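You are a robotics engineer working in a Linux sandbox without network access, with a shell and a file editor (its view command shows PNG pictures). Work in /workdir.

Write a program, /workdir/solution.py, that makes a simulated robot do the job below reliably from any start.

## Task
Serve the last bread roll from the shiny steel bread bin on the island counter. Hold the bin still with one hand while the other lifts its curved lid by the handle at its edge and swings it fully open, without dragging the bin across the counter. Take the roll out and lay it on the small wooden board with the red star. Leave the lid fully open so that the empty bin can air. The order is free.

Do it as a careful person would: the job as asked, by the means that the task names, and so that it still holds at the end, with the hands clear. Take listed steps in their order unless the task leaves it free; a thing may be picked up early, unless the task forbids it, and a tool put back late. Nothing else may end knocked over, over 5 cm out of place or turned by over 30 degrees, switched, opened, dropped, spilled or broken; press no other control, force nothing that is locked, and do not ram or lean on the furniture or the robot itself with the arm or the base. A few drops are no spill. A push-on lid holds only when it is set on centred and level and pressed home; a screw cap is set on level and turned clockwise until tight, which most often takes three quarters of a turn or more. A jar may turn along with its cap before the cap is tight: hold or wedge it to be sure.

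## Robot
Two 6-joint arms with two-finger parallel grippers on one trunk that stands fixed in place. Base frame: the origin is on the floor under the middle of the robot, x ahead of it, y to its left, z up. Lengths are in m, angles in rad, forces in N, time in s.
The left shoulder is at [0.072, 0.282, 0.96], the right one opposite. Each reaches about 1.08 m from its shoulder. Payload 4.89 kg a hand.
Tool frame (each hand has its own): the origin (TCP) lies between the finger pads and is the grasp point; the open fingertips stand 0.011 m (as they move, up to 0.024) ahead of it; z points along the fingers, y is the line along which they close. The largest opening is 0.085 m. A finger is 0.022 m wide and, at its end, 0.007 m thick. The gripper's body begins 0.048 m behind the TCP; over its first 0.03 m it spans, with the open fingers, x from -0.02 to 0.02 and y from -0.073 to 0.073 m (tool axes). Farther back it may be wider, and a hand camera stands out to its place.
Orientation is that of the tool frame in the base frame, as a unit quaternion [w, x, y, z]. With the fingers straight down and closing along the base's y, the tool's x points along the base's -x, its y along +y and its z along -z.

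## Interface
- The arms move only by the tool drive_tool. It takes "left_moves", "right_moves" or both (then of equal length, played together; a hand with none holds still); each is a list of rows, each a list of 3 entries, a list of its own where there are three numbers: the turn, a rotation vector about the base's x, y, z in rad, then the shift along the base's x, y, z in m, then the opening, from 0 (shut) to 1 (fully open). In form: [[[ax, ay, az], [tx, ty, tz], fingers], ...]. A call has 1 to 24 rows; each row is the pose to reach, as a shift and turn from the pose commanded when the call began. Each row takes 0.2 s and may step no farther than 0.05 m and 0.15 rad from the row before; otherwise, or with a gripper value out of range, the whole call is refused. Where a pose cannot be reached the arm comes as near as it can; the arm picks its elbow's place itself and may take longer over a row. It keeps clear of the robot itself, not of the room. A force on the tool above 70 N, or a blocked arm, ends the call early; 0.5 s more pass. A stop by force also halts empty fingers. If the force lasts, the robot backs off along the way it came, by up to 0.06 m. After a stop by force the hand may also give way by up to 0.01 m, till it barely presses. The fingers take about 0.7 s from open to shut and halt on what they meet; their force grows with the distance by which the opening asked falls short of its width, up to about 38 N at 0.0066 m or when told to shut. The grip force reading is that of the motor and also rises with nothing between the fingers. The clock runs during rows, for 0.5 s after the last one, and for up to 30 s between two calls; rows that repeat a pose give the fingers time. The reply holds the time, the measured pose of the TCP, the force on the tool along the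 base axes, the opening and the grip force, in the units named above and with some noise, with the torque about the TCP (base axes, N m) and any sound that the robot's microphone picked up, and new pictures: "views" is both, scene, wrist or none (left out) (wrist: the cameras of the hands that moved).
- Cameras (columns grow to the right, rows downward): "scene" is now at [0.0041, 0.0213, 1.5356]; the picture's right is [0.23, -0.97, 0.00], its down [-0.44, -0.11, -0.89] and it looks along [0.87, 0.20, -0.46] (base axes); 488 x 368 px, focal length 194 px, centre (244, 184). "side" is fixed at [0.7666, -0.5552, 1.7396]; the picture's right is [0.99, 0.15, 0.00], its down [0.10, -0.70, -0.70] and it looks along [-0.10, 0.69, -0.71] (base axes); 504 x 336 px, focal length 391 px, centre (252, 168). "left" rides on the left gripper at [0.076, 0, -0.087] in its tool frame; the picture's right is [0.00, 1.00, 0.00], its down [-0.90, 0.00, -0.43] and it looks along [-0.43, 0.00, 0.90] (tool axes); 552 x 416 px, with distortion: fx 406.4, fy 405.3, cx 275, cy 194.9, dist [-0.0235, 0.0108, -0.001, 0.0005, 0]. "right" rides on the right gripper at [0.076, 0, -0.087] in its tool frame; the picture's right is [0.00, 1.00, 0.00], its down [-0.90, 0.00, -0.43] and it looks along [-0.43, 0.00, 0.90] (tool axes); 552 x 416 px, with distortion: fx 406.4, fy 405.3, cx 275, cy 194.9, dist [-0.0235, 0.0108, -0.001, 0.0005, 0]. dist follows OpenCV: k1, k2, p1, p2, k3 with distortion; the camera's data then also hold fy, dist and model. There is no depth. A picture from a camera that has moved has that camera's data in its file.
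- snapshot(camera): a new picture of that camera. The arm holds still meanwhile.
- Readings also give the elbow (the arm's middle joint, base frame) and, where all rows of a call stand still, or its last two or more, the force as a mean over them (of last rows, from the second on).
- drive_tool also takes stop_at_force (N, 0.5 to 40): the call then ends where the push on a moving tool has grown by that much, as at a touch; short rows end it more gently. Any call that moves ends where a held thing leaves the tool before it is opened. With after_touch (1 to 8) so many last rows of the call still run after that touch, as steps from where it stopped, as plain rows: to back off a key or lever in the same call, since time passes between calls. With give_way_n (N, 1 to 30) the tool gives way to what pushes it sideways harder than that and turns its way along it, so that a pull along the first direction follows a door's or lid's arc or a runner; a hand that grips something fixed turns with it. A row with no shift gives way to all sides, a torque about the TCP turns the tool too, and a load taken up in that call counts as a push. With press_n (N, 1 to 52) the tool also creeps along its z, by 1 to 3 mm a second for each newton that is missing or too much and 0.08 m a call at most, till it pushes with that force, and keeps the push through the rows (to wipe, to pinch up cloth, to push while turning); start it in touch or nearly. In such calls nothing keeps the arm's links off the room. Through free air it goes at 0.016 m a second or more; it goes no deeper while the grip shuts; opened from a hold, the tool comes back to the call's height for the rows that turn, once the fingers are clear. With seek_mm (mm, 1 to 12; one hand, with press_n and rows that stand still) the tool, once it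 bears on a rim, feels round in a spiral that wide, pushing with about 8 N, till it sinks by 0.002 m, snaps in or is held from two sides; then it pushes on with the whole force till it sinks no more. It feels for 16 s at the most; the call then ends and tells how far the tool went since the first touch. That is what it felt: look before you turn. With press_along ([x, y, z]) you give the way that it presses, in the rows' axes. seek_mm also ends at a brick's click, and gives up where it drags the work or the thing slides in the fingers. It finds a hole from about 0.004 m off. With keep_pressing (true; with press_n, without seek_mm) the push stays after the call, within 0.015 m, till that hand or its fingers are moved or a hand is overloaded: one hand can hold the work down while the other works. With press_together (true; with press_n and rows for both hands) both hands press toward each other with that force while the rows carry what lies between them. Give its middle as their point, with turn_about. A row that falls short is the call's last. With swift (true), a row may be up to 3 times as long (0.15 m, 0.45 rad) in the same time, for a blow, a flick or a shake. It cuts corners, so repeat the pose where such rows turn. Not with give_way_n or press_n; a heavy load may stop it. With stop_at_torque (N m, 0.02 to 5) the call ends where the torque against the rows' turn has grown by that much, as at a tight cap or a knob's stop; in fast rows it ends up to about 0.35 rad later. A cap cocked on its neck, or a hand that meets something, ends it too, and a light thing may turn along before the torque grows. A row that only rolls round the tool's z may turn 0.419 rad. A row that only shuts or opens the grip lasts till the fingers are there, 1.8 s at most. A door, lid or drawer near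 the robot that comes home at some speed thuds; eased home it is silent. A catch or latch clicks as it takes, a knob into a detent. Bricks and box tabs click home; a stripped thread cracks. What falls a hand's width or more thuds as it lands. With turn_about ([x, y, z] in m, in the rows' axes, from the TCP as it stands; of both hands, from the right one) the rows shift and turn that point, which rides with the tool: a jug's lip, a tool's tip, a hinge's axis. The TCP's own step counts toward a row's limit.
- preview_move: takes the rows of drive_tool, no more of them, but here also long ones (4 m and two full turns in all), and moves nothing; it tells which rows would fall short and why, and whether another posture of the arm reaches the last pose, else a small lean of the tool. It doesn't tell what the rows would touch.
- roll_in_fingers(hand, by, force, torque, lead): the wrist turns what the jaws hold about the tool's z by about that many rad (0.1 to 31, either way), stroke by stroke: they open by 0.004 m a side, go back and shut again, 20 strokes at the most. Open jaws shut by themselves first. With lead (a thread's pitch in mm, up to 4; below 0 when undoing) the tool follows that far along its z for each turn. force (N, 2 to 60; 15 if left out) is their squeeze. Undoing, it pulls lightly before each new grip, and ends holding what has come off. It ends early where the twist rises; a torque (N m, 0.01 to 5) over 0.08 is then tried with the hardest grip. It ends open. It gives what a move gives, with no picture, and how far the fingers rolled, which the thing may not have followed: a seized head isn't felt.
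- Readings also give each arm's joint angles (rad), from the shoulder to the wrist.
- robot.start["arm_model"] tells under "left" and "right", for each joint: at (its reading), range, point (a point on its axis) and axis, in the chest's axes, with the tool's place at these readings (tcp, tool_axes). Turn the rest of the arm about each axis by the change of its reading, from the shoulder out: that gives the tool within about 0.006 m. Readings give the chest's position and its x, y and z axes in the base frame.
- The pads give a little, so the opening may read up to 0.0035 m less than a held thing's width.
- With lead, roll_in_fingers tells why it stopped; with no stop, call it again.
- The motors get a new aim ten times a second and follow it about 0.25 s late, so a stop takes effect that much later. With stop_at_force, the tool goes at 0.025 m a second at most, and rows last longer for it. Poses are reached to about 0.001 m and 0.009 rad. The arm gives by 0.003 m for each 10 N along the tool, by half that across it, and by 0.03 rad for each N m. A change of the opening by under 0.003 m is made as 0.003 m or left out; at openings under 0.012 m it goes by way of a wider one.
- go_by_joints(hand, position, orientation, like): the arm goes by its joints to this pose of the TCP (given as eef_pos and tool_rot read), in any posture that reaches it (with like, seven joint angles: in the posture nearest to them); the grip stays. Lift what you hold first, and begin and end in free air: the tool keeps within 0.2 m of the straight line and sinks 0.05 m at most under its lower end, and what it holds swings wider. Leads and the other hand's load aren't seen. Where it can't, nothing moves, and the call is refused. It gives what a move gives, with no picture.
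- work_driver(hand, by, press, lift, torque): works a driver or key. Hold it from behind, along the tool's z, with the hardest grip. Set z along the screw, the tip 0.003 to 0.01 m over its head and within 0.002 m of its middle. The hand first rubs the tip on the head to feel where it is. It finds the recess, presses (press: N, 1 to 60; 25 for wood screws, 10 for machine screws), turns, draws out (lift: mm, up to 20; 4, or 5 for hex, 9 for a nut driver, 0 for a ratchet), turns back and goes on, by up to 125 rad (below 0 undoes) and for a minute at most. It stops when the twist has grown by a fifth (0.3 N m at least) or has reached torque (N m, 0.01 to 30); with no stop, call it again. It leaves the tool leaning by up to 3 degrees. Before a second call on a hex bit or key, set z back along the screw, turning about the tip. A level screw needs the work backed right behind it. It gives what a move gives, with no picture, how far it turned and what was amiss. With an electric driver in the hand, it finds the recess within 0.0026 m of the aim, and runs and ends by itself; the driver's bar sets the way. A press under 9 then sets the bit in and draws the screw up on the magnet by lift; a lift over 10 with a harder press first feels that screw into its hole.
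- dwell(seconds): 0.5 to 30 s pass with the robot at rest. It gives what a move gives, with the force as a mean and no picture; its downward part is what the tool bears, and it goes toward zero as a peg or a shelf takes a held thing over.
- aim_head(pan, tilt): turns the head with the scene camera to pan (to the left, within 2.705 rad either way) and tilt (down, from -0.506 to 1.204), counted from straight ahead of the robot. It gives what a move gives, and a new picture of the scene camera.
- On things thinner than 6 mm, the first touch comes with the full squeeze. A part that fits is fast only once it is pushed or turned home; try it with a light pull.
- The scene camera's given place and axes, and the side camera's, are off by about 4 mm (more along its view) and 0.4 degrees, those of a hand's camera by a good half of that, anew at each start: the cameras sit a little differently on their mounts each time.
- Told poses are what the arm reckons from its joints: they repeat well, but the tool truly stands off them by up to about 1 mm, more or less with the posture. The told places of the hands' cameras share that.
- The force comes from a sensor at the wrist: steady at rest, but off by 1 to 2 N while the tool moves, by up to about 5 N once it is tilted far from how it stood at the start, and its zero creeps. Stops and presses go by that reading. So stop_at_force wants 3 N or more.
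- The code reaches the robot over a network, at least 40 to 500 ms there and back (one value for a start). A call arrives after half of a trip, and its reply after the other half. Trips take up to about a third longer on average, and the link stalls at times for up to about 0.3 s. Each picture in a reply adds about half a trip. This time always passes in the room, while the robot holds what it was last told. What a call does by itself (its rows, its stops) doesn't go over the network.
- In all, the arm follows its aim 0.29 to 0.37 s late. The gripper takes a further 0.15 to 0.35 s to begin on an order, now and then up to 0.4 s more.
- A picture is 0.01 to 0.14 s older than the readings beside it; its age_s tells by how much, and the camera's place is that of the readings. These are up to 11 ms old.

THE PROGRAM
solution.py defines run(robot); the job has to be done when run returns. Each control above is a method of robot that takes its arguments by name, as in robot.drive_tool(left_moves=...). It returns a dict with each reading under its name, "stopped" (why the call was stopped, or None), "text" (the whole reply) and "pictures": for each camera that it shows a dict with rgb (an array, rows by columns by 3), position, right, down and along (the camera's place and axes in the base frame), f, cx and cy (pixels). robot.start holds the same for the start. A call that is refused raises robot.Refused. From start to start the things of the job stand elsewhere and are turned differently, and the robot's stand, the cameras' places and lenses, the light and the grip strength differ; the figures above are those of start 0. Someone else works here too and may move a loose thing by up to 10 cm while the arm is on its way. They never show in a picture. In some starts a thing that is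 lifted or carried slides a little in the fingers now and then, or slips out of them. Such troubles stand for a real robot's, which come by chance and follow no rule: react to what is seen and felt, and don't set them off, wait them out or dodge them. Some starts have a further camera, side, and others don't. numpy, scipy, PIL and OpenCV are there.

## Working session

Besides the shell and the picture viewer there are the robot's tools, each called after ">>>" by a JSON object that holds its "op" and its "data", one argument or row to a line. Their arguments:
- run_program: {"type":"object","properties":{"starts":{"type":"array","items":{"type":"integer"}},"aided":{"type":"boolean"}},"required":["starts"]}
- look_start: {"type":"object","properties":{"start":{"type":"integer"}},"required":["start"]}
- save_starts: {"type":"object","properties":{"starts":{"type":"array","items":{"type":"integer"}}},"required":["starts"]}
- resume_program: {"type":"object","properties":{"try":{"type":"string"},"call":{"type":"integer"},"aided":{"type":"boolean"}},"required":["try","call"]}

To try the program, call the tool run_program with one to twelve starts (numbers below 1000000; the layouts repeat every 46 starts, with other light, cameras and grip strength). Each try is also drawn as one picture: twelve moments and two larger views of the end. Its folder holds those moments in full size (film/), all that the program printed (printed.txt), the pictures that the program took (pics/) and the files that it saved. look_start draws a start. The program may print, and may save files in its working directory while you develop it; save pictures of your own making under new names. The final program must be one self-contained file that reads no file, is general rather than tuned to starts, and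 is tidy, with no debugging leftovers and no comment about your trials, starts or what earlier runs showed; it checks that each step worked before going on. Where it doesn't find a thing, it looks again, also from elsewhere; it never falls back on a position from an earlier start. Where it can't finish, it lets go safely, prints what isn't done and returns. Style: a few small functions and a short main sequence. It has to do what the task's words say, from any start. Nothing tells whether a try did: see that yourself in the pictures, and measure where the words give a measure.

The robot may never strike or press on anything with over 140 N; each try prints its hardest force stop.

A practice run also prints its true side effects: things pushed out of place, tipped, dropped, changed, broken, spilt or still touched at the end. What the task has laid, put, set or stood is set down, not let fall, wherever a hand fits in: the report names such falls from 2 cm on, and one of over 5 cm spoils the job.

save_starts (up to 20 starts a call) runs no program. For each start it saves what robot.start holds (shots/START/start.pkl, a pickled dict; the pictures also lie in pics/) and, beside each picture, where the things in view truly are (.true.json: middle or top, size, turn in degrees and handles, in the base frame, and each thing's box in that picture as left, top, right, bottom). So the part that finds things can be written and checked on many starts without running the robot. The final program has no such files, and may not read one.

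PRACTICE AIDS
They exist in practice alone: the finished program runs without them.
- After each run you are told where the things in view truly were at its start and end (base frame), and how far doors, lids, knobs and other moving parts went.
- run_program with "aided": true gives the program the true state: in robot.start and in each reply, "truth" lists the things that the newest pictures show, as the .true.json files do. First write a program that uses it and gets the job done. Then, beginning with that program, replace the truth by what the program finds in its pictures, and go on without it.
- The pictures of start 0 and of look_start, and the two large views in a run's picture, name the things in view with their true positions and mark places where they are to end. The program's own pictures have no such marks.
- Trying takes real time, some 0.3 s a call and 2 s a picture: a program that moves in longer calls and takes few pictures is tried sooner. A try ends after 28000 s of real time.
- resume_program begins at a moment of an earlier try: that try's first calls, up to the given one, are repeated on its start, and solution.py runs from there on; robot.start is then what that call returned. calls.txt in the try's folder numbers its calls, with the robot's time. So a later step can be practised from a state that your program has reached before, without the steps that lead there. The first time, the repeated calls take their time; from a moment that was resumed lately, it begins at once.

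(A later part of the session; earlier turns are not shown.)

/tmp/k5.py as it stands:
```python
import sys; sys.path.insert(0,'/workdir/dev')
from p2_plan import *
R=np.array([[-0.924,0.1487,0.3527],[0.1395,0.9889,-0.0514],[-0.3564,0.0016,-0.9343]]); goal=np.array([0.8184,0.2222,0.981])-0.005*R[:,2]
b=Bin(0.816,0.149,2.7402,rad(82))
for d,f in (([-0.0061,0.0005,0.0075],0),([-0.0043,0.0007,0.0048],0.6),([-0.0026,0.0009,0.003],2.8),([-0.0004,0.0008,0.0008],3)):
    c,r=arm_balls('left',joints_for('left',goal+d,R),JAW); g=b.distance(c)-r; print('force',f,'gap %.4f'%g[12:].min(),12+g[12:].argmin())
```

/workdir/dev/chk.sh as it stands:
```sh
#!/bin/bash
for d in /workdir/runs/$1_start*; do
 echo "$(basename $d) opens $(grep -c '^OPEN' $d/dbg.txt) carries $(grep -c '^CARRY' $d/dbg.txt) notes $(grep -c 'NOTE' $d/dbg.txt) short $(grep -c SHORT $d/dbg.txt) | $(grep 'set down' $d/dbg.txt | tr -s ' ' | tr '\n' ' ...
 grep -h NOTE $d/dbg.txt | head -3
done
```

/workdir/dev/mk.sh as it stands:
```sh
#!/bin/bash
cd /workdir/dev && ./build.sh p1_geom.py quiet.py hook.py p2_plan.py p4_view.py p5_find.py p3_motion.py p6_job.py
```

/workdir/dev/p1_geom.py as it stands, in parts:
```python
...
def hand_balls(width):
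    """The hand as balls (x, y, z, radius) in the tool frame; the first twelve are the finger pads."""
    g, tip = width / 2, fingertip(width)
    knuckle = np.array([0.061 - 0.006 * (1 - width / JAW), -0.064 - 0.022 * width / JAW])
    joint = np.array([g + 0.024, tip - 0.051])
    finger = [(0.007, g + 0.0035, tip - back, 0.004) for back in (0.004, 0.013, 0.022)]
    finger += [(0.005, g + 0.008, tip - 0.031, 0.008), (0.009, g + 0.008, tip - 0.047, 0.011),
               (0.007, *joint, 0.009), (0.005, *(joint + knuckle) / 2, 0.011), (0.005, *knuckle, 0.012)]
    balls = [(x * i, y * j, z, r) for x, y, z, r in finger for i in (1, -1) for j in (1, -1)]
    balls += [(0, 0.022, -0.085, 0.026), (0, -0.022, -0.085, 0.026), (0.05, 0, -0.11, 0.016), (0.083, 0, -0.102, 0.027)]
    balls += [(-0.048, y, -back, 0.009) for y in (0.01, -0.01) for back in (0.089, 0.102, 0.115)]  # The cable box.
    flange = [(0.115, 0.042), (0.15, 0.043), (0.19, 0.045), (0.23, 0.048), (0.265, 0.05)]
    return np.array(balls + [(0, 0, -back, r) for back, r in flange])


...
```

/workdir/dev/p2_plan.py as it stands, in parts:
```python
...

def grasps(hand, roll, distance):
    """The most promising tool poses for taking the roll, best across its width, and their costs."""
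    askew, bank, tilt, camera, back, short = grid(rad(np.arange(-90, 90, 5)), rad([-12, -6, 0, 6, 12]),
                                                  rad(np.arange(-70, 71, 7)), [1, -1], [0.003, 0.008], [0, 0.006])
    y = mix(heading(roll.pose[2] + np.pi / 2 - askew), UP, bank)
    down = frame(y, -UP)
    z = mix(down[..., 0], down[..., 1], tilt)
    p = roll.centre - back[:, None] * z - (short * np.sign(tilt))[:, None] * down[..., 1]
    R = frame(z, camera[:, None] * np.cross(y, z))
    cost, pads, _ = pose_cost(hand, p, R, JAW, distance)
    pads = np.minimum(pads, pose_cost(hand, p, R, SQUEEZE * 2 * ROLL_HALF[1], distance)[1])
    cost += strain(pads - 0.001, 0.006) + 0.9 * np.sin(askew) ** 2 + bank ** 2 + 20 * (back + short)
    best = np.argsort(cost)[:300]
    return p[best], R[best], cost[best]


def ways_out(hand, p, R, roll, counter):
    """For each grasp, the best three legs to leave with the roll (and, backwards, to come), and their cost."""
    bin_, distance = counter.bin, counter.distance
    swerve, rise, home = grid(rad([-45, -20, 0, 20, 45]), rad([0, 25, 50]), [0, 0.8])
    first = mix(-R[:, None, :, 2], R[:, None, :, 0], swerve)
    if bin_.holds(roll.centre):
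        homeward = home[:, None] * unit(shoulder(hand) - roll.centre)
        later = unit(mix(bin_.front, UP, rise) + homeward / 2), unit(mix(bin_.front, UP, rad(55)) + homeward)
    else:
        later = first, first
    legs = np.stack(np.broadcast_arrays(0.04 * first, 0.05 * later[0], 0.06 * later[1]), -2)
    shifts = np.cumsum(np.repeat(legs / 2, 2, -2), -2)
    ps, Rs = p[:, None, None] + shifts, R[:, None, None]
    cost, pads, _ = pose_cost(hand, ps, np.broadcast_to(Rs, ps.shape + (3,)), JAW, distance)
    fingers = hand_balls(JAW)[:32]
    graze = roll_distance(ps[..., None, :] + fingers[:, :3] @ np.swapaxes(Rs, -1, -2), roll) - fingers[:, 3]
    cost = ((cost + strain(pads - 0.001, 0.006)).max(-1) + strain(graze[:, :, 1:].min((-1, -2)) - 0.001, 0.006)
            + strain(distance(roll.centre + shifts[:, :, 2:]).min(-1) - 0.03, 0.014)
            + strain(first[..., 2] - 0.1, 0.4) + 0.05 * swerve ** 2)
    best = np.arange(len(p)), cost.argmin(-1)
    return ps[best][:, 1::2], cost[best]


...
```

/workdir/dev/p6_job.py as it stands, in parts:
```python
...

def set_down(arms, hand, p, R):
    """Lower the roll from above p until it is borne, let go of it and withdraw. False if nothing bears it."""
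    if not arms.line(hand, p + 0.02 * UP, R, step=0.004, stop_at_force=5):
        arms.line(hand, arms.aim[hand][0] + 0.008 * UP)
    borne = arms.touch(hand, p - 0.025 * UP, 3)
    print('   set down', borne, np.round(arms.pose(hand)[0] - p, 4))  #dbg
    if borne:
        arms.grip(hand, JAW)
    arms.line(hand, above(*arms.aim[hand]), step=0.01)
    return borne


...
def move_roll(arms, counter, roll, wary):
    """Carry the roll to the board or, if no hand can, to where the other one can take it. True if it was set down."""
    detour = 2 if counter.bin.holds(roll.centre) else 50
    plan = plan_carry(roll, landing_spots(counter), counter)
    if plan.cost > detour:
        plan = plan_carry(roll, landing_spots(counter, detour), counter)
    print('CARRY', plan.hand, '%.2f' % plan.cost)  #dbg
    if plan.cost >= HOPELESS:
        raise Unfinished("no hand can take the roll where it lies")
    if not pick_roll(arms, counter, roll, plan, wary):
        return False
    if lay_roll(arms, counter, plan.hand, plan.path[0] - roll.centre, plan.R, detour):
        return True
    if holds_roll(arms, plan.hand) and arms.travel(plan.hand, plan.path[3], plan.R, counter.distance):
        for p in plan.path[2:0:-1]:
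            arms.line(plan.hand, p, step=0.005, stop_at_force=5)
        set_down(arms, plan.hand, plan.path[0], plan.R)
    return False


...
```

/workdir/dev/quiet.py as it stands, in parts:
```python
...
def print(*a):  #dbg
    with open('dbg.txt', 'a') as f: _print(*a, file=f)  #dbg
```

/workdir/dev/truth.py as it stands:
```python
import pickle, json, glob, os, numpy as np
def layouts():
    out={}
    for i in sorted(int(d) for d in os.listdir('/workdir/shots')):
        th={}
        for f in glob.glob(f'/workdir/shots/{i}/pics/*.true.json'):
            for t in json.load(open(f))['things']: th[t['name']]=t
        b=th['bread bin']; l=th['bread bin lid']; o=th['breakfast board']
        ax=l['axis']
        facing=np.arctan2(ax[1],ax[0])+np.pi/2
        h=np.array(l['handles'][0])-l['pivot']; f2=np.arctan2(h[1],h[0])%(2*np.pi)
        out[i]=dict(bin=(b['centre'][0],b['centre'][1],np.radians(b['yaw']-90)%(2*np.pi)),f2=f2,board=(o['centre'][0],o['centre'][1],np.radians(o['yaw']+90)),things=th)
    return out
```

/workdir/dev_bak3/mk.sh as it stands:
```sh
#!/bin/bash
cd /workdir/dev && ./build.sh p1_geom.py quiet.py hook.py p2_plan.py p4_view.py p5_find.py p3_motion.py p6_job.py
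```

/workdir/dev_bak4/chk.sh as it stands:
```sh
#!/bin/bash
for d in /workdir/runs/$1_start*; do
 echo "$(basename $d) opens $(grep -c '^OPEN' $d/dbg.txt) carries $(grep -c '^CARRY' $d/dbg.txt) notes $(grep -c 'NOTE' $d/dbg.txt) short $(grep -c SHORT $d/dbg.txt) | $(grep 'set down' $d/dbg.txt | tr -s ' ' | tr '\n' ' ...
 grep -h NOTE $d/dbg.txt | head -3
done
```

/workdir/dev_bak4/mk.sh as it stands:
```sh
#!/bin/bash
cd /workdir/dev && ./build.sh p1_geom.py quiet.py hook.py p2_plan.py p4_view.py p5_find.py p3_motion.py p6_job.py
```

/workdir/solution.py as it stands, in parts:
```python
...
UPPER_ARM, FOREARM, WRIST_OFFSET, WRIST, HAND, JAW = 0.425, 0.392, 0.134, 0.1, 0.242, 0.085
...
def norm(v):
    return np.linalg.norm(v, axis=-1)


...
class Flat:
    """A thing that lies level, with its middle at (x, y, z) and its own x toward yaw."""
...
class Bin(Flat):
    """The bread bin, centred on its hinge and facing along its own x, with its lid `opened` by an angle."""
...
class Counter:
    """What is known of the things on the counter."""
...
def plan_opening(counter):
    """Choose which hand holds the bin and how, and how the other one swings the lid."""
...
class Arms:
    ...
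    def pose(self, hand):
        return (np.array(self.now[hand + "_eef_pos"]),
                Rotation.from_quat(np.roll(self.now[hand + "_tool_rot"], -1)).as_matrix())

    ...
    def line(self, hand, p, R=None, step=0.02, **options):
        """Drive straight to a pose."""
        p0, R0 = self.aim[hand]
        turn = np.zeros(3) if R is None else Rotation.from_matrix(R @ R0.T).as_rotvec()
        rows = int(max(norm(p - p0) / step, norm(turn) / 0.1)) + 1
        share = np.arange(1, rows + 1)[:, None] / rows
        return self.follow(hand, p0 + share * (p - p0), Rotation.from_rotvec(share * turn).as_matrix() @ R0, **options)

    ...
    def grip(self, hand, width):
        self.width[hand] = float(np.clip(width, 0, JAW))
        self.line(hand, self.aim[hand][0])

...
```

>>> {"op": "resume_program", "data": {
  "try": "048_start5312",
  "call": 47
}}

```text
start 5312: the program ran to its end; ended at 264 s after 111 calls; force stops 0; side effects: none; picture: runs/052_start5312/film.png
truly, at the start (base frame, m): bread bin middle [0.816, 0.149, 1.029], turned -113.0 degrees; bread bin lid middle [0.747, 0.178, 1.06], turned to -0.0 degrees (shut 0.0, open 82.0); breakfast board middle [0.836, -0.146, 0.956], turned 104.0 degrees; apple middle [0.743, -0.38, 0.988], turned 90.0 degrees
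truly, at the end (base frame, m): bread bin middle [0.816, 0.149, 1.029], turned -113.0 degrees; bread bin lid middle [0.879, 0.122, 1.065], turned to 82.0 degrees (shut 0.0, open 82.0); bread roll middle [0.824, 0.223, 0.981]; breakfast board middle [0.836, -0.146, 0.956], turned 104.0 degrees; tin cupboard top drawer middle [0.707, 0.075, 0.811], slid to 0.0 (shut 0.0, open 0.225)
truly, parts that move: bread bin lid turns from 0 (shut) to 82 (open) degrees: -0 at the start, -0 to 82 on the way, 82 at the end; tin cupboard top drawer slides from 0 (shut) to 225 (open) mm: 0 at the start, 0 to 0 on the way, 0 at the end
0 0.072 ['26.0:0.1', '24.5:-0.7', '23.5:-0.5', '22.4:-0.2'] pose [0.7833, 0.0984, 1.0242] [[-0.8532, 0.3934, 0.3424], [0.3644, 0.9194, -0.1483], [-0.3731, -0.0018, -0.9278]]
0 0.088 ['53.9:0.6', '52.9:1.1', '52.0:0.7', '51.4:2.1'] pose [0.7646, 0.1072, 0.9989] [[-0.8516, 0.3933, 0.3467], [0.3647, 0.9194, -0.1472], [-0.3766, 0.001, -0.9264]]
0 0.1 ['53.9:-0.3', '52.6:0.2', '51.7:0.6', '51.2:2.4'] pose [0.7692, 0.1049, 0.9875] [[-0.8509, 0.3942, 0.3472], [0.3632, 0.919, -0.1533], [-0.3795, -0.0043, -0.9252]]
0 0.114 ['51.9:-1.2', '51.6:-0.9', '50.8:1.4', '50.5:2.1'] pose [0.7755, 0.1029, 0.9746] [[-0.8495, 0.3941, 0.3508], [0.3628, 0.9191, -0.154], [-0.3831, -0.0035, -0.9237]]
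30 0.1 ['60.2:0.1', '58.9:0.2', '57.9:1.4', '57.5:3.3'] pose [0.7628, 0.1011, 0.9842] [[-0.917, -0.1194, 0.3806], [-0.1116, 0.9928, 0.0426], [-0.383, -0.0034, -0.9238]]
-30 0.1 ['61.8:0.2', '60.2:-0.1', '59.4:1.4', '59.0:2.6'] pose [0.7678, 0.1131, 0.9839] [[-0.5524, 0.8014, 0.2294], [0.7415, 0.5982, -0.3038], [-0.3807, 0.0023, -0.9247]]
```

```bash
cd /workdir/dev && cp final_v2.py ../solution.py && python3 - <<'E'
s=open('p1_geom.py').read()
s=s.replace("(-0.048, y, -back, 0.009)","(-0.041, y, -back, 0.009)")
open('p1_geom.py','w').write(s)
s=open('p2_plan.py').read(); o=open('../dev_bak5/p2_plan.py').read()
cut=lambda t:t[t.index('def grasps'):t.index('def ways_out')]
s=s.replace(cut(s),cut(o))
open('p2_plan.py','w').write(s)
E
python3 /tmp/k5.py; export OMP_NUM_THREADS=1; time (python3 g1.py 0 N > a.txt 2>&1 & python3 g1.py 1 N > b.txt 2>&1; wait); cat a.txt b.txt | sort -n
```

```text
force 0 gap -0.0003 40
force 0.6 gap -0.0021 40
force 2.8 gap -0.0033 40
force 3 gap -0.0044 40
 0 off 5/6 bank  0 | l  0.8/0.0 tilt 42 askew 30 box-0.4 hand   9 link  74 drop 31/61 above 30/77      5s
 1 off 5/7 bank  0 | l  1.0/0.0 tilt 35 askew 65 box-0.8 hand  16 link  58 drop 33/58 above 88/79      6s
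 2 off 5/6 bank  0 | l  1.1/0.4 tilt 42 askew 30 box-0.4 hand   9 link  72 drop 17/35 above 16/56      5s
 3 off 5/6 bank  0 | l  0.8/0.0 tilt 42 askew 30 box-0.4 hand   9 link  79 drop 31/48 above 53/95      5s
 4 off 5/7 bank  0 | l  0.9/0.0 tilt 35 askew 50 box-0.6 hand  12 link  69 drop 33/90 above 88/113      6s
 5 off 7/4 bank  0 | r  0.8/0.0 tilt 56 askew 50 box+0.4 hand  13 link  67 drop 25/54 above 56/81      5s
 6 off 5/6 bank  0 | l  0.8/0.0 tilt 42 askew 30 box-0.4 hand   9 link  52 drop 30/54 above 57/65      5s
 7 off 5/6 bank  0 | l  0.8/0.0 tilt 42 askew 30 box-0.4 hand   9 link  70 drop 31/78 above 35/92      5s
 8 off 5/6 bank  0 | l  0.8/0.0 tilt 42 askew 30 box-0.4 hand   9 link  70 drop 31/53 above 29/100      5s
 9 off 5/6 bank  0 | l  0.8/0.0 tilt 42 askew 30 box-0.4 hand   9 link  71 drop 30/51 above 83/63      5s
10 off 7/4 bank  0 | r  1.1/0.0 tilt 56 askew 70 box+0.5 hand  12 link  39 drop 25/50 above 71/100      6s
11 off 5/6 bank  0 | l  0.8/0.0 tilt 42 askew 30 box-0.4 hand   9 link  68 drop 31/57 above 35/74      6s
12 off 7/4 bank  0 | l  0.9/0.0 tilt 56 askew 55 box+0.5 hand  13 link  41 drop 25/44 above 55/70      6s
13 off 7/4 bank  0 | r  1.0/0.0 tilt 56 askew 60 box+0.5 hand  12 link  44 drop 25/52 above 71/101      6s
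14 off 5/7 bank  0 | l  1.4/0.6 tilt 35 askew 50 box-0.6 hand  12 link  71 drop 33/36 above 88/47      5s
15 off 5/6 bank  0 | l  0.8/0.0 tilt 42 askew 30 box-0.4 hand   9 link  49 drop 31/58 above 83/91      6s
16 off 5/6 bank  0 | l  0.8/0.0 tilt 42 askew 30 box-0.4 hand   9 link  68 drop 28/56 above 43/64      6s
17 off 5/7 bank  0 | l  2.9/2.0 tilt 35 askew 50 box-0.6 hand  12 link  68 drop 33/109 above 77/144 via 12s
18 off 5/7 bank  0 | l  1.0/0.1 tilt 35 askew 55 box-0.7 hand  13 link  59 drop 33/44 above 88/53      5s
19 off 7/4 bank  0 | l  1.3/0.2 tilt 56 askew 70 box+0.5 hand  12 link  37 drop 25/37 above 71/53      5s
20 off 5/6 bank  0 | l  0.9/0.1 tilt 42 askew 30 box-0.4 hand   9 link  69 drop 31/52 above 83/63      5s
21 off 5/6 bank  0 | l  0.8/0.0 tilt 42 askew 30 box-0.4 hand   9 link  52 drop 28/46 above 68/64      4s
22 off 7/4 bank  6 | l  1.3/0.5 tilt 56 askew 30 box+0.2 hand  12 link  36 drop 19/33 above 66/47      5s
23 off 5/6 bank  0 | l  0.8/0.0 tilt 42 askew 30 box-0.4 hand   9 link  52 drop 30/82 above 36/96      5s
24 off 5/6 bank  0 | l  0.8/0.0 tilt 42 askew 30 box-0.4 hand   9 link  72 drop 31/66 above 83/70      6s
25 off 5/7 bank  0 | l  2.9/2.0 tilt 35 askew 50 box-0.6 hand  12 link  59 drop 33/109 above 88/144 via 13s
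26 off 7/4 bank  0 | l  2.9/2.0 tilt 56 askew 55 box+0.5 hand  13 link  37 drop 25/47 above 27/97 via 14s
27 off 5/7 bank  0 | l  0.9/0.0 tilt 35 askew 55 box-0.7 hand  13 link  54 drop 33/45 above 88/56      4s
28 off 7/4 bank  0 | r  0.8/0.0 tilt 56 askew 50 box+0.4 hand  13 link  46 drop 25/48 above 71/82      4s
29 off 5/7 bank  0 | l  2.9/2.0 tilt 35 askew 50 box-0.6 hand  12 link  74 drop 33/111 above 88/143 via 12s
30 off 5/6 bank  0 | l  0.8/0.0 tilt 42 askew 30 box-0.4 hand   9 link  54 drop 31/65 above 56/84      5s
31 off 5/7 bank  0 | l  1.0/0.1 tilt 35 askew 55 box-0.7 hand  13 link  68 drop 32/48 above 59/61      5s
32 off 5/6 bank  0 | l  1.0/0.2 tilt 42 askew 30 box-0.4 hand   9 link  77 drop 31/40 above 30/78      5s
33 off 5/6 bank  0 | l  0.8/0.0 tilt 42 askew 30 box-0.4 hand   9 link  81 drop 31/65 above 43/110      6s
34 off 5/6 bank  0 | l  0.8/0.0 tilt 42 askew 30 box-0.4 hand   9 link  70 drop 28/55 above 82/71      5s
35 off 5/6 bank  0 | r  0.8/0.0 tilt 42 askew 30 box-0.4 hand   9 link  35 drop 31/119 above 83/127      5s
36 off 5/6 bank  0 | l  0.8/0.0 tilt 42 askew 30 box-0.4 hand   9 link  74 drop 31/64 above 57/98      5s
37 off 5/6 bank  0 | l  0.8/0.0 tilt 42 askew 30 box-0.4 hand   9 link  73 drop 28/93 above 43/131      6s
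38 off 5/6 bank  0 | l  2.9/2.1 tilt 42 askew 30 box-0.4 hand   9 link  58 drop 20/79 above 64/131 via 13s
39 off 5/6 bank  0 | l  0.8/0.1 tilt 42 askew 30 box-0.4 hand   9 link  52 drop 23/42 above 49/54      5s
40 off 5/6 bank  0 | r  0.8/0.0 tilt 42 askew 30 box-0.4 hand   9 link  36 drop 31/104 above 83/113      5s
41 off 5/6 bank  0 | l  0.9/0.1 tilt 42 askew 30 box-0.4 hand   9 link  74 drop 31/48 above 83/73      5s
42 off 7/4 bank  0 | l  2.8/2.0 tilt 56 askew 50 box+0.4 hand  13 link  33 drop 25/45 above 30/91 via 12s
43 off 5/6 bank  0 | l  2.9/2.1 tilt 42 askew 30 box-0.4 hand   9 link  64 drop 20/79 above 73/131 via 13s
44 off 5/6 bank  0 | l  0.8/0.0 tilt 42 askew 30 box-0.4 hand   9 link  74 drop 30/93 above 29/106      5s
45 off 5/6 bank  0 | l  0.9/0.1 tilt 42 askew 30 box-0.4 hand   9 link  69 drop 31/43 above 83/61      5s
real	2m35.329s
user	4m13.836s
sys	0m40.397s
```

```bash
cd /workdir/dev && python3 - <<'E'
s=open('p6_job.py').read()
s=s.replace('''        for p in plan.path[2:0:-1]:
            arms.line(plan.hand, p, step=0.005, stop_at_force=5)
        set_down(arms, plan.hand, plan.path[0], plan.R)
    return False
''','''        put_back(arms, plan.hand, plan.path)
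    return False
''')
s=s.replace('''def set_down(arms, hand, p, R):''','''def put_back(arms, hand, path):
    """Return the held roll along the path by which it was taken, and come out again."""
    for p in path[2::-1]:
        arms.line(hand, p, step=0.005, stop_at_force=5)
    print('   put back', np.round(arms.pose(hand)[0] - path[0], 4))  #dbg
    if norm(arms.pose(hand)[0] - path[0]) < 0.015:
        arms.grip(hand, JAW)
    for p in path[1:]:
        arms.line(hand, p, step=0.012)


def set_down(arms, hand, p, R):''')
open('p6_job.py','w').write(s)
E
./mk.sh; cat >> ../solution.py <<'E'
_lay = lay_roll
_calls = []
def lay_roll(*a):
    _calls.append(1)
    return _lay(*a) if len(_calls) > 1 else False
E
export OMP_NUM_THREADS=1; cat > g2.py <<'E'
import types, numpy as np, p2_plan as N
from truth import layouts
O=types.ModuleType('O'); exec(open('final_v2.py').read(),O.__dict__)
for i,L in layouts().items():
    out=[]
    for M in (O,N):
        c=M.Counter(); c.bin=M.Bin(*L['bin'],0.0); c.board=M.Flat(*L['board'],M.BOARD_Z)
        b=L['things'].get('fruit bowl'); c.bowl=b and M.Flat(*b['centre'][:2],0,M.BOWL_Z); out.append(M.plan_opening(c))
    a,b=out
    if a.holder!=b.holder or not np.allclose(a.hold+a.swing,b.hold+b.swing) or abs(a.cost-b.cost)>0.02: print(i,'%.2f %.2f'%(a.cost,b.cost),a.holder,np.round(a.hold+a.swing,2),b.holder,np.round(b.hold+b.swing,2))
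print('compared')
E
python3 g2.py
```

```text
1089 ../solution.py
9 0.25 0.25 right [ 1.    1.57  0.    0.31 -0.42 -1.    0.    0.26 -0.52 -1.  ] right [ 1.    1.57  0.    0.31 -0.63 -1.    0.    0.26 -0.52 -1.  ]
10 1.67 1.67 left [-1.    1.57  0.    0.31 -0.63 -1.   -0.35  0.26 -1.05  1.  ] left [-1.    1.57  0.    0.31 -0.21 -1.   -0.35  0.26 -1.05  1.  ]
13 1.13 1.15 left [-1.    1.57  0.    0.31 -0.63 -1.   -0.52  0.52 -0.7   1.  ] left [-1.    1.57  0.    0.31 -0.84 -1.   -0.52  0.52 -0.7   1.  ]
14 0.17 0.17 right [ 1.    1.57  0.    0.31  0.42 -1.    0.17  0.26  0.   -1.  ] right [ 1.    1.57  0.    0.31  0.63 -1.    0.17  0.26  0.   -1.  ]
17 0.19 0.19 right [ 1.    1.57  0.    0.31  0.21 -1.    0.17  0.26 -0.26 -1.  ] right [ 1.    1.57  0.    0.31  0.42 -1.    0.17  0.26 -0.26 -1.  ]
21 0.27 0.32 right [ 1.    1.57  0.    0.31 -0.84 -1.   -0.17  0.26 -0.26  1.  ] right [ 1.    1.57  0.    0.31 -0.84 -1.   -0.17  0.52 -0.26 -1.  ]
25 0.25 0.26 right [ 1.    1.57  0.    0.31  0.63 -1.    0.35  0.26 -0.26 -1.  ] right [ 1.    1.57  0.    0.31  0.63 -1.    0.17  0.26 -0.26 -1.  ]
30 0.27 0.32 right [ 1.    1.57  0.    0.31 -0.84 -1.   -0.17  0.26 -0.26  1.  ] right [ 1.    1.57  0.    0.31 -0.84 -1.   -0.17  0.52 -0.26 -1.  ]
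31 0.29 0.31 right [ 1.    1.57  0.    0.31  0.63 -1.    0.35  0.26 -0.26 -1.  ] right [ 1.    1.57  0.    0.31  0.84 -1.    0.35  0.26 -0.26 -1.  ]
38 0.15 0.15 right [ 1.    1.57  0.    0.31  0.   -1.    0.    0.26 -0.26 -1.  ] right [ 1.    1.57  0.    0.31 -0.21 -1.    0.    0.26 -0.26 -1.  ]
43 0.15 0.15 right [ 1.    1.57  0.    0.31 -0.21 -1.    0.    0.26 -0.26 -1.  ] right [ 1.    1.57  0.    0.31 -0.42 -1.    0.    0.26 -0.26 -1.  ]
45 0.18 0.18 right [ 1.    1.57  0.    0.31  0.42 -1.    0.    0.26 -0.26 -1.  ] right [ 1.    1.57  0.    0.31  0.63 -1.    0.    0.26 -0.26 -1.  ]
compared
```

>>> {"op": "run_program", "data": {
  "starts": [5312,5291,5303]
}}

```text
start 5312: the program ran to its end; ended at 248 s after 123 calls; force stops 0; side effects: none; picture: runs/053_start5312/film.png
truly, at the start (base frame, m): bread bin middle [0.816, 0.149, 1.029], turned -113.0 degrees; bread bin lid middle [0.747, 0.178, 1.06], turned to -0.0 degrees (shut 0.0, open 82.0); breakfast board middle [0.836, -0.146, 0.956], turned 104.0 degrees; apple middle [0.743, -0.38, 0.988], turned 90.0 degrees
truly, at the end (base frame, m): bread bin middle [0.816, 0.149, 1.029], turned -113.0 degrees; bread bin lid middle [0.879, 0.122, 1.065], turned to 82.0 degrees (shut 0.0, open 82.0); bread roll middle [0.806, -0.161, 0.982]; breakfast board middle [0.837, -0.146, 0.956], turned 104.0 degrees
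truly, parts that move: bread bin lid turns from 0 (shut) to 82 (open) degrees: -0 at the start, -0 to 82 on the way, 82 at the end; tin cupboard top drawer slides from 0 (shut) to 225 (open) mm: 0 at the start, 0 to 0 on the way, 0 at the end; salad cupboard top drawer slides from 0 (shut) to 225 (open) mm: 0 at the start, 0 to 0 on the way, 0 at the end

start 5291: the program ran to its end; ended at 256 s after 127 calls; force stops 0; side effects: none; picture: runs/053_start5291/film.png
truly, at the start (base frame, m): bread bin middle [0.858, 0.253, 1.029], turned -12.0 degrees; bread bin lid middle [0.843, 0.18, 1.06], turned to -0.0 degrees (shut 0.0, open 82.0); breakfast board middle [0.731, -0.126, 0.956], turned -80.0 degrees
truly, at the end (base frame, m): bread bin middle [0.858, 0.253, 1.029], turned -12.0 degrees; bread bin lid middle [0.872, 0.32, 1.065], turned to 82.0 degrees (shut 0.0, open 82.0); bread roll middle [0.73, -0.124, 0.982]; breakfast board middle [0.731, -0.126, 0.956], turned -80.0 degrees
truly, parts that move: bread bin lid turns from 0 (shut) to 82 (open) degrees: -0 at the start, -0 to 82 on the way, 82 at the end; tin cupboard top drawer slides from 0 (shut) to 225 (open) mm: 0 at the start, 0 to 0 on the way, 0 at the end; salad cupboard top drawer slides from 0 (shut) to 225 (open) mm: 0 at the start, 0 to 0 on the way, 0 at the end

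start 5303: the program ran to its end; ended at 283 s after 127 calls; force stops 0; side effects: none; picture: runs/053_start5303/film.png
truly, at the start (base frame, m): bread bin middle [0.839, 0.198, 1.029], turned -11.0 degrees; bread bin lid middle [0.825, 0.124, 1.06], turned to -0.0 degrees (shut 0.0, open 82.0); breakfast board middle [0.76, -0.131, 0.956], turned -114.0 degrees
truly, at the end (base frame, m): bread bin middle [0.839, 0.198, 1.029], turned -11.0 degrees; bread bin lid middle [0.852, 0.266, 1.065], turned to 82.0 degrees (shut 0.0, open 82.0); bread roll middle [0.764, -0.132, 0.982]; breakfast board middle [0.76, -0.131, 0.956], turned -114.0 degrees
truly, parts that move: bread bin lid turns from 0 (shut) to 82 (open) degrees: -0 at the start, -0 to 82 on the way, 82 at the end; tin cupboard top drawer slides from 0 (shut) to 225 (open) mm: 0 at the start, 0 to 0 on the way, 0 at the end; salad cupboard top drawer slides from 0 (shut) to 225 (open) mm: 0 at the start, 0 to 0 on the way, 0 at the end
```

```bash
cd /workdir/dev && ./chk.sh 053; grep -hE "put back|CARRY|LAY|   carry (left|right) \[0" ../runs/053_start*/dbg.txt | cut -c1-120; ./mk.sh; tail -5 ../solution.py; python3 -c "print([(s,s%46) for s in range(6900,6904)])"
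```

```text
053_start5291 opens 1 carries 2 notes 0 short 0 |  set down True [0.0002 0.0004 0.0004]  | Done: the roll lies on the board and the lid is fully open.
053_start5303 opens 1 carries 2 notes 0 short 0 |  set down True [-0.0003 -0.0001 -0.0046]  | Done: the roll lies on the board and the lid is fully open.
053_start5312 opens 1 carries 2 notes 0 short 0 |  set down True [ 0.0003 0.0007 -0.0063]  | Done: the roll lies on the board and the lid is fully open.
CARRY right 1.12
   put back [-0.0002 -0.0008  0.0007]
   carry left [0.72 0.11 0.  ] z [-0.15  0.55 -0.82] x [ 0.21 -0.79 -0.57]
   carry right [0.78 0.01 0.02] z [ 0.    0.83 -0.56] x [0.   0.56 0.83]
CARRY right 0.81
LAY [ 0.722 -0.121  0.987] 0.02
   carry right [0.95 0.03 0.02] z [-0.27  0.78 -0.56] x [-0.18  0.53  0.83]
CARRY right 0.99
   put back [-0.0006 -0.0006 -0.0003]
   carry left [0.8  0.14 0.  ] z [-0.1   0.56 -0.82] x [ 0.15 -0.81 -0.57]
   carry right [0.64 0.03 0.02] z [-0.29  0.78 -0.56] x [-0.19  0.52  0.83]
CARRY right 0.69
LAY [ 0.752 -0.126  0.987] 0.02
CARRY left 2.69
   put back [0.     0.0005 0.001 ]
CARRY left 2.58
LAY [ 0.797 -0.154  0.99 ] 1.21
1089 ../solution.py
        open_bin(arms, counter)
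        print("Done: the roll lies on the board and the lid is fully open.")
    except (Unfinished, robot.Refused) as reason:
        print(f"Could not {left_to_do}: {reason}")
        stand_back(arms, counter)
[(6900, 0), (6901, 1), (6902, 2), (6903, 3)]
```

>>> {"op": "run_program", "data": {
  "starts": [6922,6921,6930,6910,6913,6925,6931,6938,6943,6945,6909,6914]
}}

```text
start 6922: the program ran to its end; ended at 185 s after 89 calls; force stops 0; side effects: none; picture: runs/054_start6922/film.png
truly, at the start (base frame, m): bread bin middle [0.816, 0.149, 1.029], turned -113.0 degrees; bread bin lid middle [0.747, 0.178, 1.06], turned to -0.0 degrees (shut 0.0, open 82.0); breakfast board middle [0.836, -0.146, 0.956], turned 104.0 degrees
truly, at the end (base frame, m): bread bin middle [0.816, 0.149, 1.029], turned -113.0 degrees; bread bin lid middle [0.879, 0.122, 1.065], turned to 82.0 degrees (shut 0.0, open 82.0); bread roll middle [0.803, -0.157, 0.982]; breakfast board middle [0.836, -0.146, 0.956], turned 104.0 degrees
truly, parts that move: bread bin lid turns from 0 (shut) to 82 (open) degrees: -0 at the start, -0 to 82 on the way, 82 at the end; tin cupboard top drawer slides from 0 (shut) to 225 (open) mm: 0 at the start, 0 to 0 on the way, 0 at the end; salad cupboard top drawer slides from 0 (shut) to 225 (open) mm: 0 at the start, 0 to 0 on the way, 0 at the end

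start 6921: the program ran to its end; ended at 196 s after 89 calls; force stops 0; side effects: none; picture: runs/054_start6921/film.png
truly, at the start (base frame, m): bread bin middle [0.842, 0.204, 1.029], turned -60.0 degrees; bread bin lid middle [0.777, 0.167, 1.06], turned to -0.0 degrees (shut 0.0, open 82.0); breakfast board middle [0.888, -0.151, 0.956], turned 95.0 degrees
truly, at the end (base frame, m): bread bin middle [0.842, 0.204, 1.029], turned -60.0 degrees; bread bin lid middle [0.902, 0.239, 1.065], turned to 82.0 degrees (shut 0.0, open 82.0); bread roll middle [0.889, -0.149, 0.982]; breakfast board middle [0.888, -0.151, 0.956], turned 95.0 degrees
truly, parts that move: bread bin lid turns from 0 (shut) to 82 (open) degrees: -0 at the start, -0 to 82 on the way, 82 at the end; tin cupboard top drawer slides from 0 (shut) to 225 (open) mm: 0 at the start, 0 to 0 on the way, 0 at the end; salad cupboard top drawer slides from 0 (shut) to 225 (open) mm: 0 at the start, 0 to 0 on the way, 0 at the end

start 6930: the program ran to its end; ended at 183 s after 92 calls; force stops 0; side effects: none; picture: runs/054_start6930/film.png
truly, at the start (base frame, m): bread bin middle [0.853, 0.215, 1.029], turned -61.0 degrees; bread bin lid middle [0.788, 0.178, 1.06], turned to -0.0 degrees (shut 0.0, open 82.0); breakfast board middle [0.797, -0.15, 0.956], turned 88.0 degrees
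truly, at the end (base frame, m): bread bin middle [0.851, 0.215, 1.029], turned -61.0 degrees; bread bin lid middle [0.911, 0.248, 1.065], turned to 82.0 degrees (shut 0.0, open 82.0); bread roll middle [0.799, -0.153, 0.982]; breakfast board middle [0.797, -0.15, 0.956], turned 88.0 degrees
truly, parts that move: bread bin lid turns from 0 (shut) to 82 (open) degrees: -0 at the start, -0 to 82 on the way, 82 at the end; tin cupboard top drawer slides from 0 (shut) to 225 (open) mm: 0 at the start, 0 to 0 on the way, 0 at the end; salad cupboard top drawer slides from 0 (shut) to 225 (open) mm: 0 at the start, 0 to 0 on the way, 0 at the end

start 6910: the program ran to its end; ended at 210 s after 92 calls; force stops 0; side effects: none; picture: runs/054_start6910/film.png
truly, at the start (base frame, m): bread bin middle [0.901, 0.169, 1.029], turned -14.0 degrees; bread bin lid middle [0.882, 0.097, 1.06], turned to -0.0 degrees (shut 0.0, open 82.0); breakfast board middle [0.805, -0.16, 0.956], turned 86.0 degrees
truly, at the end (base frame, m): bread bin middle [0.901, 0.169, 1.029], turned -14.0 degrees; bread bin lid middle [0.918, 0.236, 1.065], turned to 82.0 degrees (shut 0.0, open 82.0); bread roll middle [0.806, -0.163, 0.982]; breakfast board middle [0.805, -0.16, 0.956], turned 86.0 degrees
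truly, parts that move: bread bin lid turns from 0 (shut) to 82 (open) degrees: -0 at the start, -0 to 82 on the way, 82 at the end; tin cupboard top drawer slides from 0 (shut) to 225 (open) mm: 0 at the start, 0 to 0 on the way, 0 at the end; salad cupboard top drawer slides from 0 (shut) to 225 (open) mm: 0 at the start, 0 to 0 on the way, 0 at the end

start 6913: the program ran to its end; ended at 224 s after 93 calls; force stops 0; side effects: none; picture: runs/054_start6913/film.png
truly, at the start (base frame, m): bread bin middle [0.839, 0.198, 1.029], turned -11.0 degrees; bread bin lid middle [0.825, 0.125, 1.06], turned to -0.0 degrees (shut 0.0, open 82.0); breakfast board middle [0.76, -0.131, 0.956], turned -114.0 degrees
truly, at the end (base frame, m): bread bin middle [0.839, 0.198, 1.029], turned -11.0 degrees; bread bin lid middle [0.852, 0.266, 1.065], turned to 82.0 degrees (shut 0.0, open 82.0); bread roll middle [0.763, -0.132, 0.982]; breakfast board middle [0.76, -0.131, 0.956], turned -114.0 degrees
truly, parts that move: bread bin lid turns from 0 (shut) to 82 (open) degrees: -0 at the start, -0 to 82 on the way, 82 at the end; tin cupboard top drawer slides from 0 (shut) to 225 (open) mm: 0 at the start, 0 to 0 on the way, 0 at the end; salad cupboard top drawer slides from 0 (shut) to 225 (open) mm: 0 at the start, 0 to 0 on the way, 0 at the end

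start 6925: the program ran to its end; ended at 254 s after 128 calls; force stops 0; side effects: none; picture: runs/054_start6925/film.png
truly, at the start (base frame, m): bread bin middle [0.86, 0.173, 1.029], turned -157.0 degrees; bread bin lid middle [0.831, 0.242, 1.06], turned to -0.0 degrees (shut 0.0, open 82.0); breakfast board middle [0.924, -0.126, 0.956], turned 177.0 degrees
truly, at the end (base frame, m): bread bin middle [0.86, 0.173, 1.029], turned -157.0 degrees; bread bin lid middle [0.887, 0.11, 1.065], turned to 82.0 degrees (shut 0.0, open 82.0); bread roll middle [0.92, -0.126, 0.982]; breakfast board middle [0.924, -0.126, 0.956], turned 177.0 degrees
truly, parts that move: bread bin lid turns from 0 (shut) to 82 (open) degrees: -0 at the start, -0 to 82 on the way, 82 at the end; tin cupboard top drawer slides from 0 (shut) to 225 (open) mm: 0 at the start, 0 to 0 on the way, 0 at the end

start 6931: the program ran to its end; ended at 213 s after 93 calls; force stops 0; side effects: none; picture: runs/054_start6931/film.png
truly, at the start (base frame, m): bread bin middle [0.909, 0.149, 1.029], turned -159.0 degrees; bread bin lid middle [0.882, 0.219, 1.06], turned to -0.0 degrees (shut 0.0, open 82.0); breakfast board middle [0.848, -0.118, 0.956], turned 94.0 degrees
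truly, at the end (base frame, m): bread bin middle [0.909, 0.149, 1.029], turned -159.0 degrees; bread bin lid middle [0.934, 0.085, 1.065], turned to 82.0 degrees (shut 0.0, open 82.0); bread roll middle [0.831, -0.118, 0.982]; breakfast board middle [0.848, -0.118, 0.956], turned 94.0 degrees
truly, parts that move: bread bin lid turns from 0 (shut) to 82 (open) degrees: -0 at the start, -0 to 82 on the way, 82 at the end; tin cupboard top drawer slides from 0 (shut) to 225 (open) mm: 0 at the start, 0 to 0 on the way, 0 at the end; salad cupboard top drawer slides from 0 (shut) to 225 (open) mm: 0 at the start, 0 to 0 on the way, 0 at the end

start 6938: the program ran to its end; ended at 254 s after 128 calls; force stops 0; side effects: none; picture: runs/054_start6938/film.png
truly, at the start (base frame, m): bread bin middle [0.825, 0.195, 1.029], turned -123.0 degrees; bread bin lid middle [0.762, 0.236, 1.06], turned to -0.0 degrees (shut 0.0, open 82.0); breakfast board middle [0.917, -0.119, 0.956], turned 2.0 degrees
truly, at the end (base frame, m): bread bin middle [0.825, 0.195, 1.029], turned -123.0 degrees; bread bin lid middle [0.883, 0.158, 1.065], turned to 82.0 degrees (shut 0.0, open 82.0); bread roll middle [0.916, -0.117, 0.982]; breakfast board middle [0.917, -0.119, 0.956], turned 2.0 degrees
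truly, parts that move: bread bin lid turns from 0 (shut) to 82 (open) degrees: -0 at the start, -0 to 82 on the way, 82 at the end; tin cupboard top drawer slides from 0 (shut) to 225 (open) mm: 0 at the start, 0 to 0 on the way, 0 at the end

start 6943: the program ran to its end; ended at 211 s after 90 calls; force stops 0; side effects: none; picture: runs/054_start6943/film.png
truly, at the start (base frame, m): bread bin middle [0.841, 0.216, 1.029], turned -117.0 degrees; bread bin lid middle [0.774, 0.251, 1.06], turned to -0.0 degrees (shut 0.0, open 82.0); breakfast board middle [0.918, -0.111, 0.956], turned 148.0 degrees
truly, at the end (base frame, m): bread bin middle [0.841, 0.216, 1.029], turned -118.0 degrees; bread bin lid middle [0.902, 0.184, 1.065], turned to 82.0 degrees (shut 0.0, open 82.0); bread roll middle [0.901, -0.14, 0.982]; breakfast board middle [0.918, -0.111, 0.956], turned 148.0 degrees
truly, parts that move: bread bin lid turns from 0 (shut) to 82 (open) degrees: -0 at the start, -0 to 82 on the way, 82 at the end; tin cupboard top drawer slides from 0 (shut) to 225 (open) mm: 0 at the start, 0 to 0 on the way, 0 at the end; salad cupboard top drawer slides from 0 (shut) to 225 (open) mm: 0 at the start, 0 to 0 on the way, 0 at the end

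start 6945: the program ran to its end; ended at 180 s after 91 calls; force stops 0; side effects: none; picture: runs/054_start6945/film.png
truly, at the start (base frame, m): bread bin middle [0.759, 0.122, 1.029], turned -120.0 degrees; bread bin lid middle [0.694, 0.16, 1.06], turned to -0.0 degrees (shut 0.0, open 82.0); breakfast board middle [0.751, -0.179, 0.956], turned 73.0 degrees
truly, at the end (base frame, m): bread bin middle [0.759, 0.122, 1.029], turned -120.0 degrees; bread bin lid middle [0.819, 0.088, 1.065], turned to 82.0 degrees (shut 0.0, open 82.0); bread roll middle [0.735, -0.169, 0.982]; breakfast board middle [0.751, -0.179, 0.956], turned 73.0 degrees
truly, parts that move: bread bin lid turns from 0 (shut) to 82 (open) degrees: -0 at the start, -0 to 82 on the way, 82 at the end; tin cupboard top drawer slides from 0 (shut) to 225 (open) mm: 0 at the start, 0 to 0 on the way, 0 at the end; salad cupboard top drawer slides from 0 (shut) to 225 (open) mm: 0 at the start, 0 to 0 on the way, 0 at the end

start 6909: the program ran to its end; ended at 173 s after 90 calls; force stops 0; side effects: none; picture: runs/054_start6909/film.png
truly, at the start (base frame, m): bread bin middle [0.874, 0.222, 1.029], turned -109.0 degrees; bread bin lid middle [0.803, 0.247, 1.06], turned to -0.0 degrees (shut 0.0, open 82.0); breakfast board middle [0.844, -0.095, 0.956], turned 82.0 degrees
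truly, at the end (base frame, m): bread bin middle [0.874, 0.222, 1.029], turned -109.0 degrees; bread bin lid middle [0.939, 0.199, 1.065], turned to 82.0 degrees (shut 0.0, open 82.0); bread roll middle [0.829, -0.091, 0.982]; breakfast board middle [0.844, -0.095, 0.956], turned 82.0 degrees
truly, parts that move: bread bin lid turns from 0 (shut) to 82 (open) degrees: -0 at the start, -0 to 82 on the way, 82 at the end; tin cupboard top drawer slides from 0 (shut) to 225 (open) mm: 0 at the start, 0 to 0 on the way, 0 at the end; salad cupboard top drawer slides from 0 (shut) to 225 (open) mm: 0 at the start, 0 to 0 on the way, 0 at the end

start 6914: the program ran to its end; ended at 185 s after 90 calls; force stops 0; side effects: none; picture: runs/054_start6914/film.png
truly, at the start (base frame, m): bread bin middle [0.796, 0.241, 1.029], turned -143.0 degrees; bread bin lid middle [0.751, 0.301, 1.06], turned to -0.0 degrees (shut 0.0, open 82.0); breakfast board middle [0.884, -0.145, 0.956], turned 95.0 degrees
truly, at the end (base frame, m): bread bin middle [0.796, 0.241, 1.029], turned -143.0 degrees; bread bin lid middle [0.837, 0.186, 1.065], turned to 82.0 degrees (shut 0.0, open 82.0); bread roll middle [0.867, -0.144, 0.982]; breakfast board middle [0.884, -0.145, 0.956], turned 95.0 degrees
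truly, parts that move: bread bin lid turns from 0 (shut) to 82 (open) degrees: -0 at the start, -0 to 82 on the way, 82 at the end; tin cupboard top drawer slides from 0 (shut) to 225 (open) mm: 0 at the start, 0 to 0 on the way, 0 at the end
```

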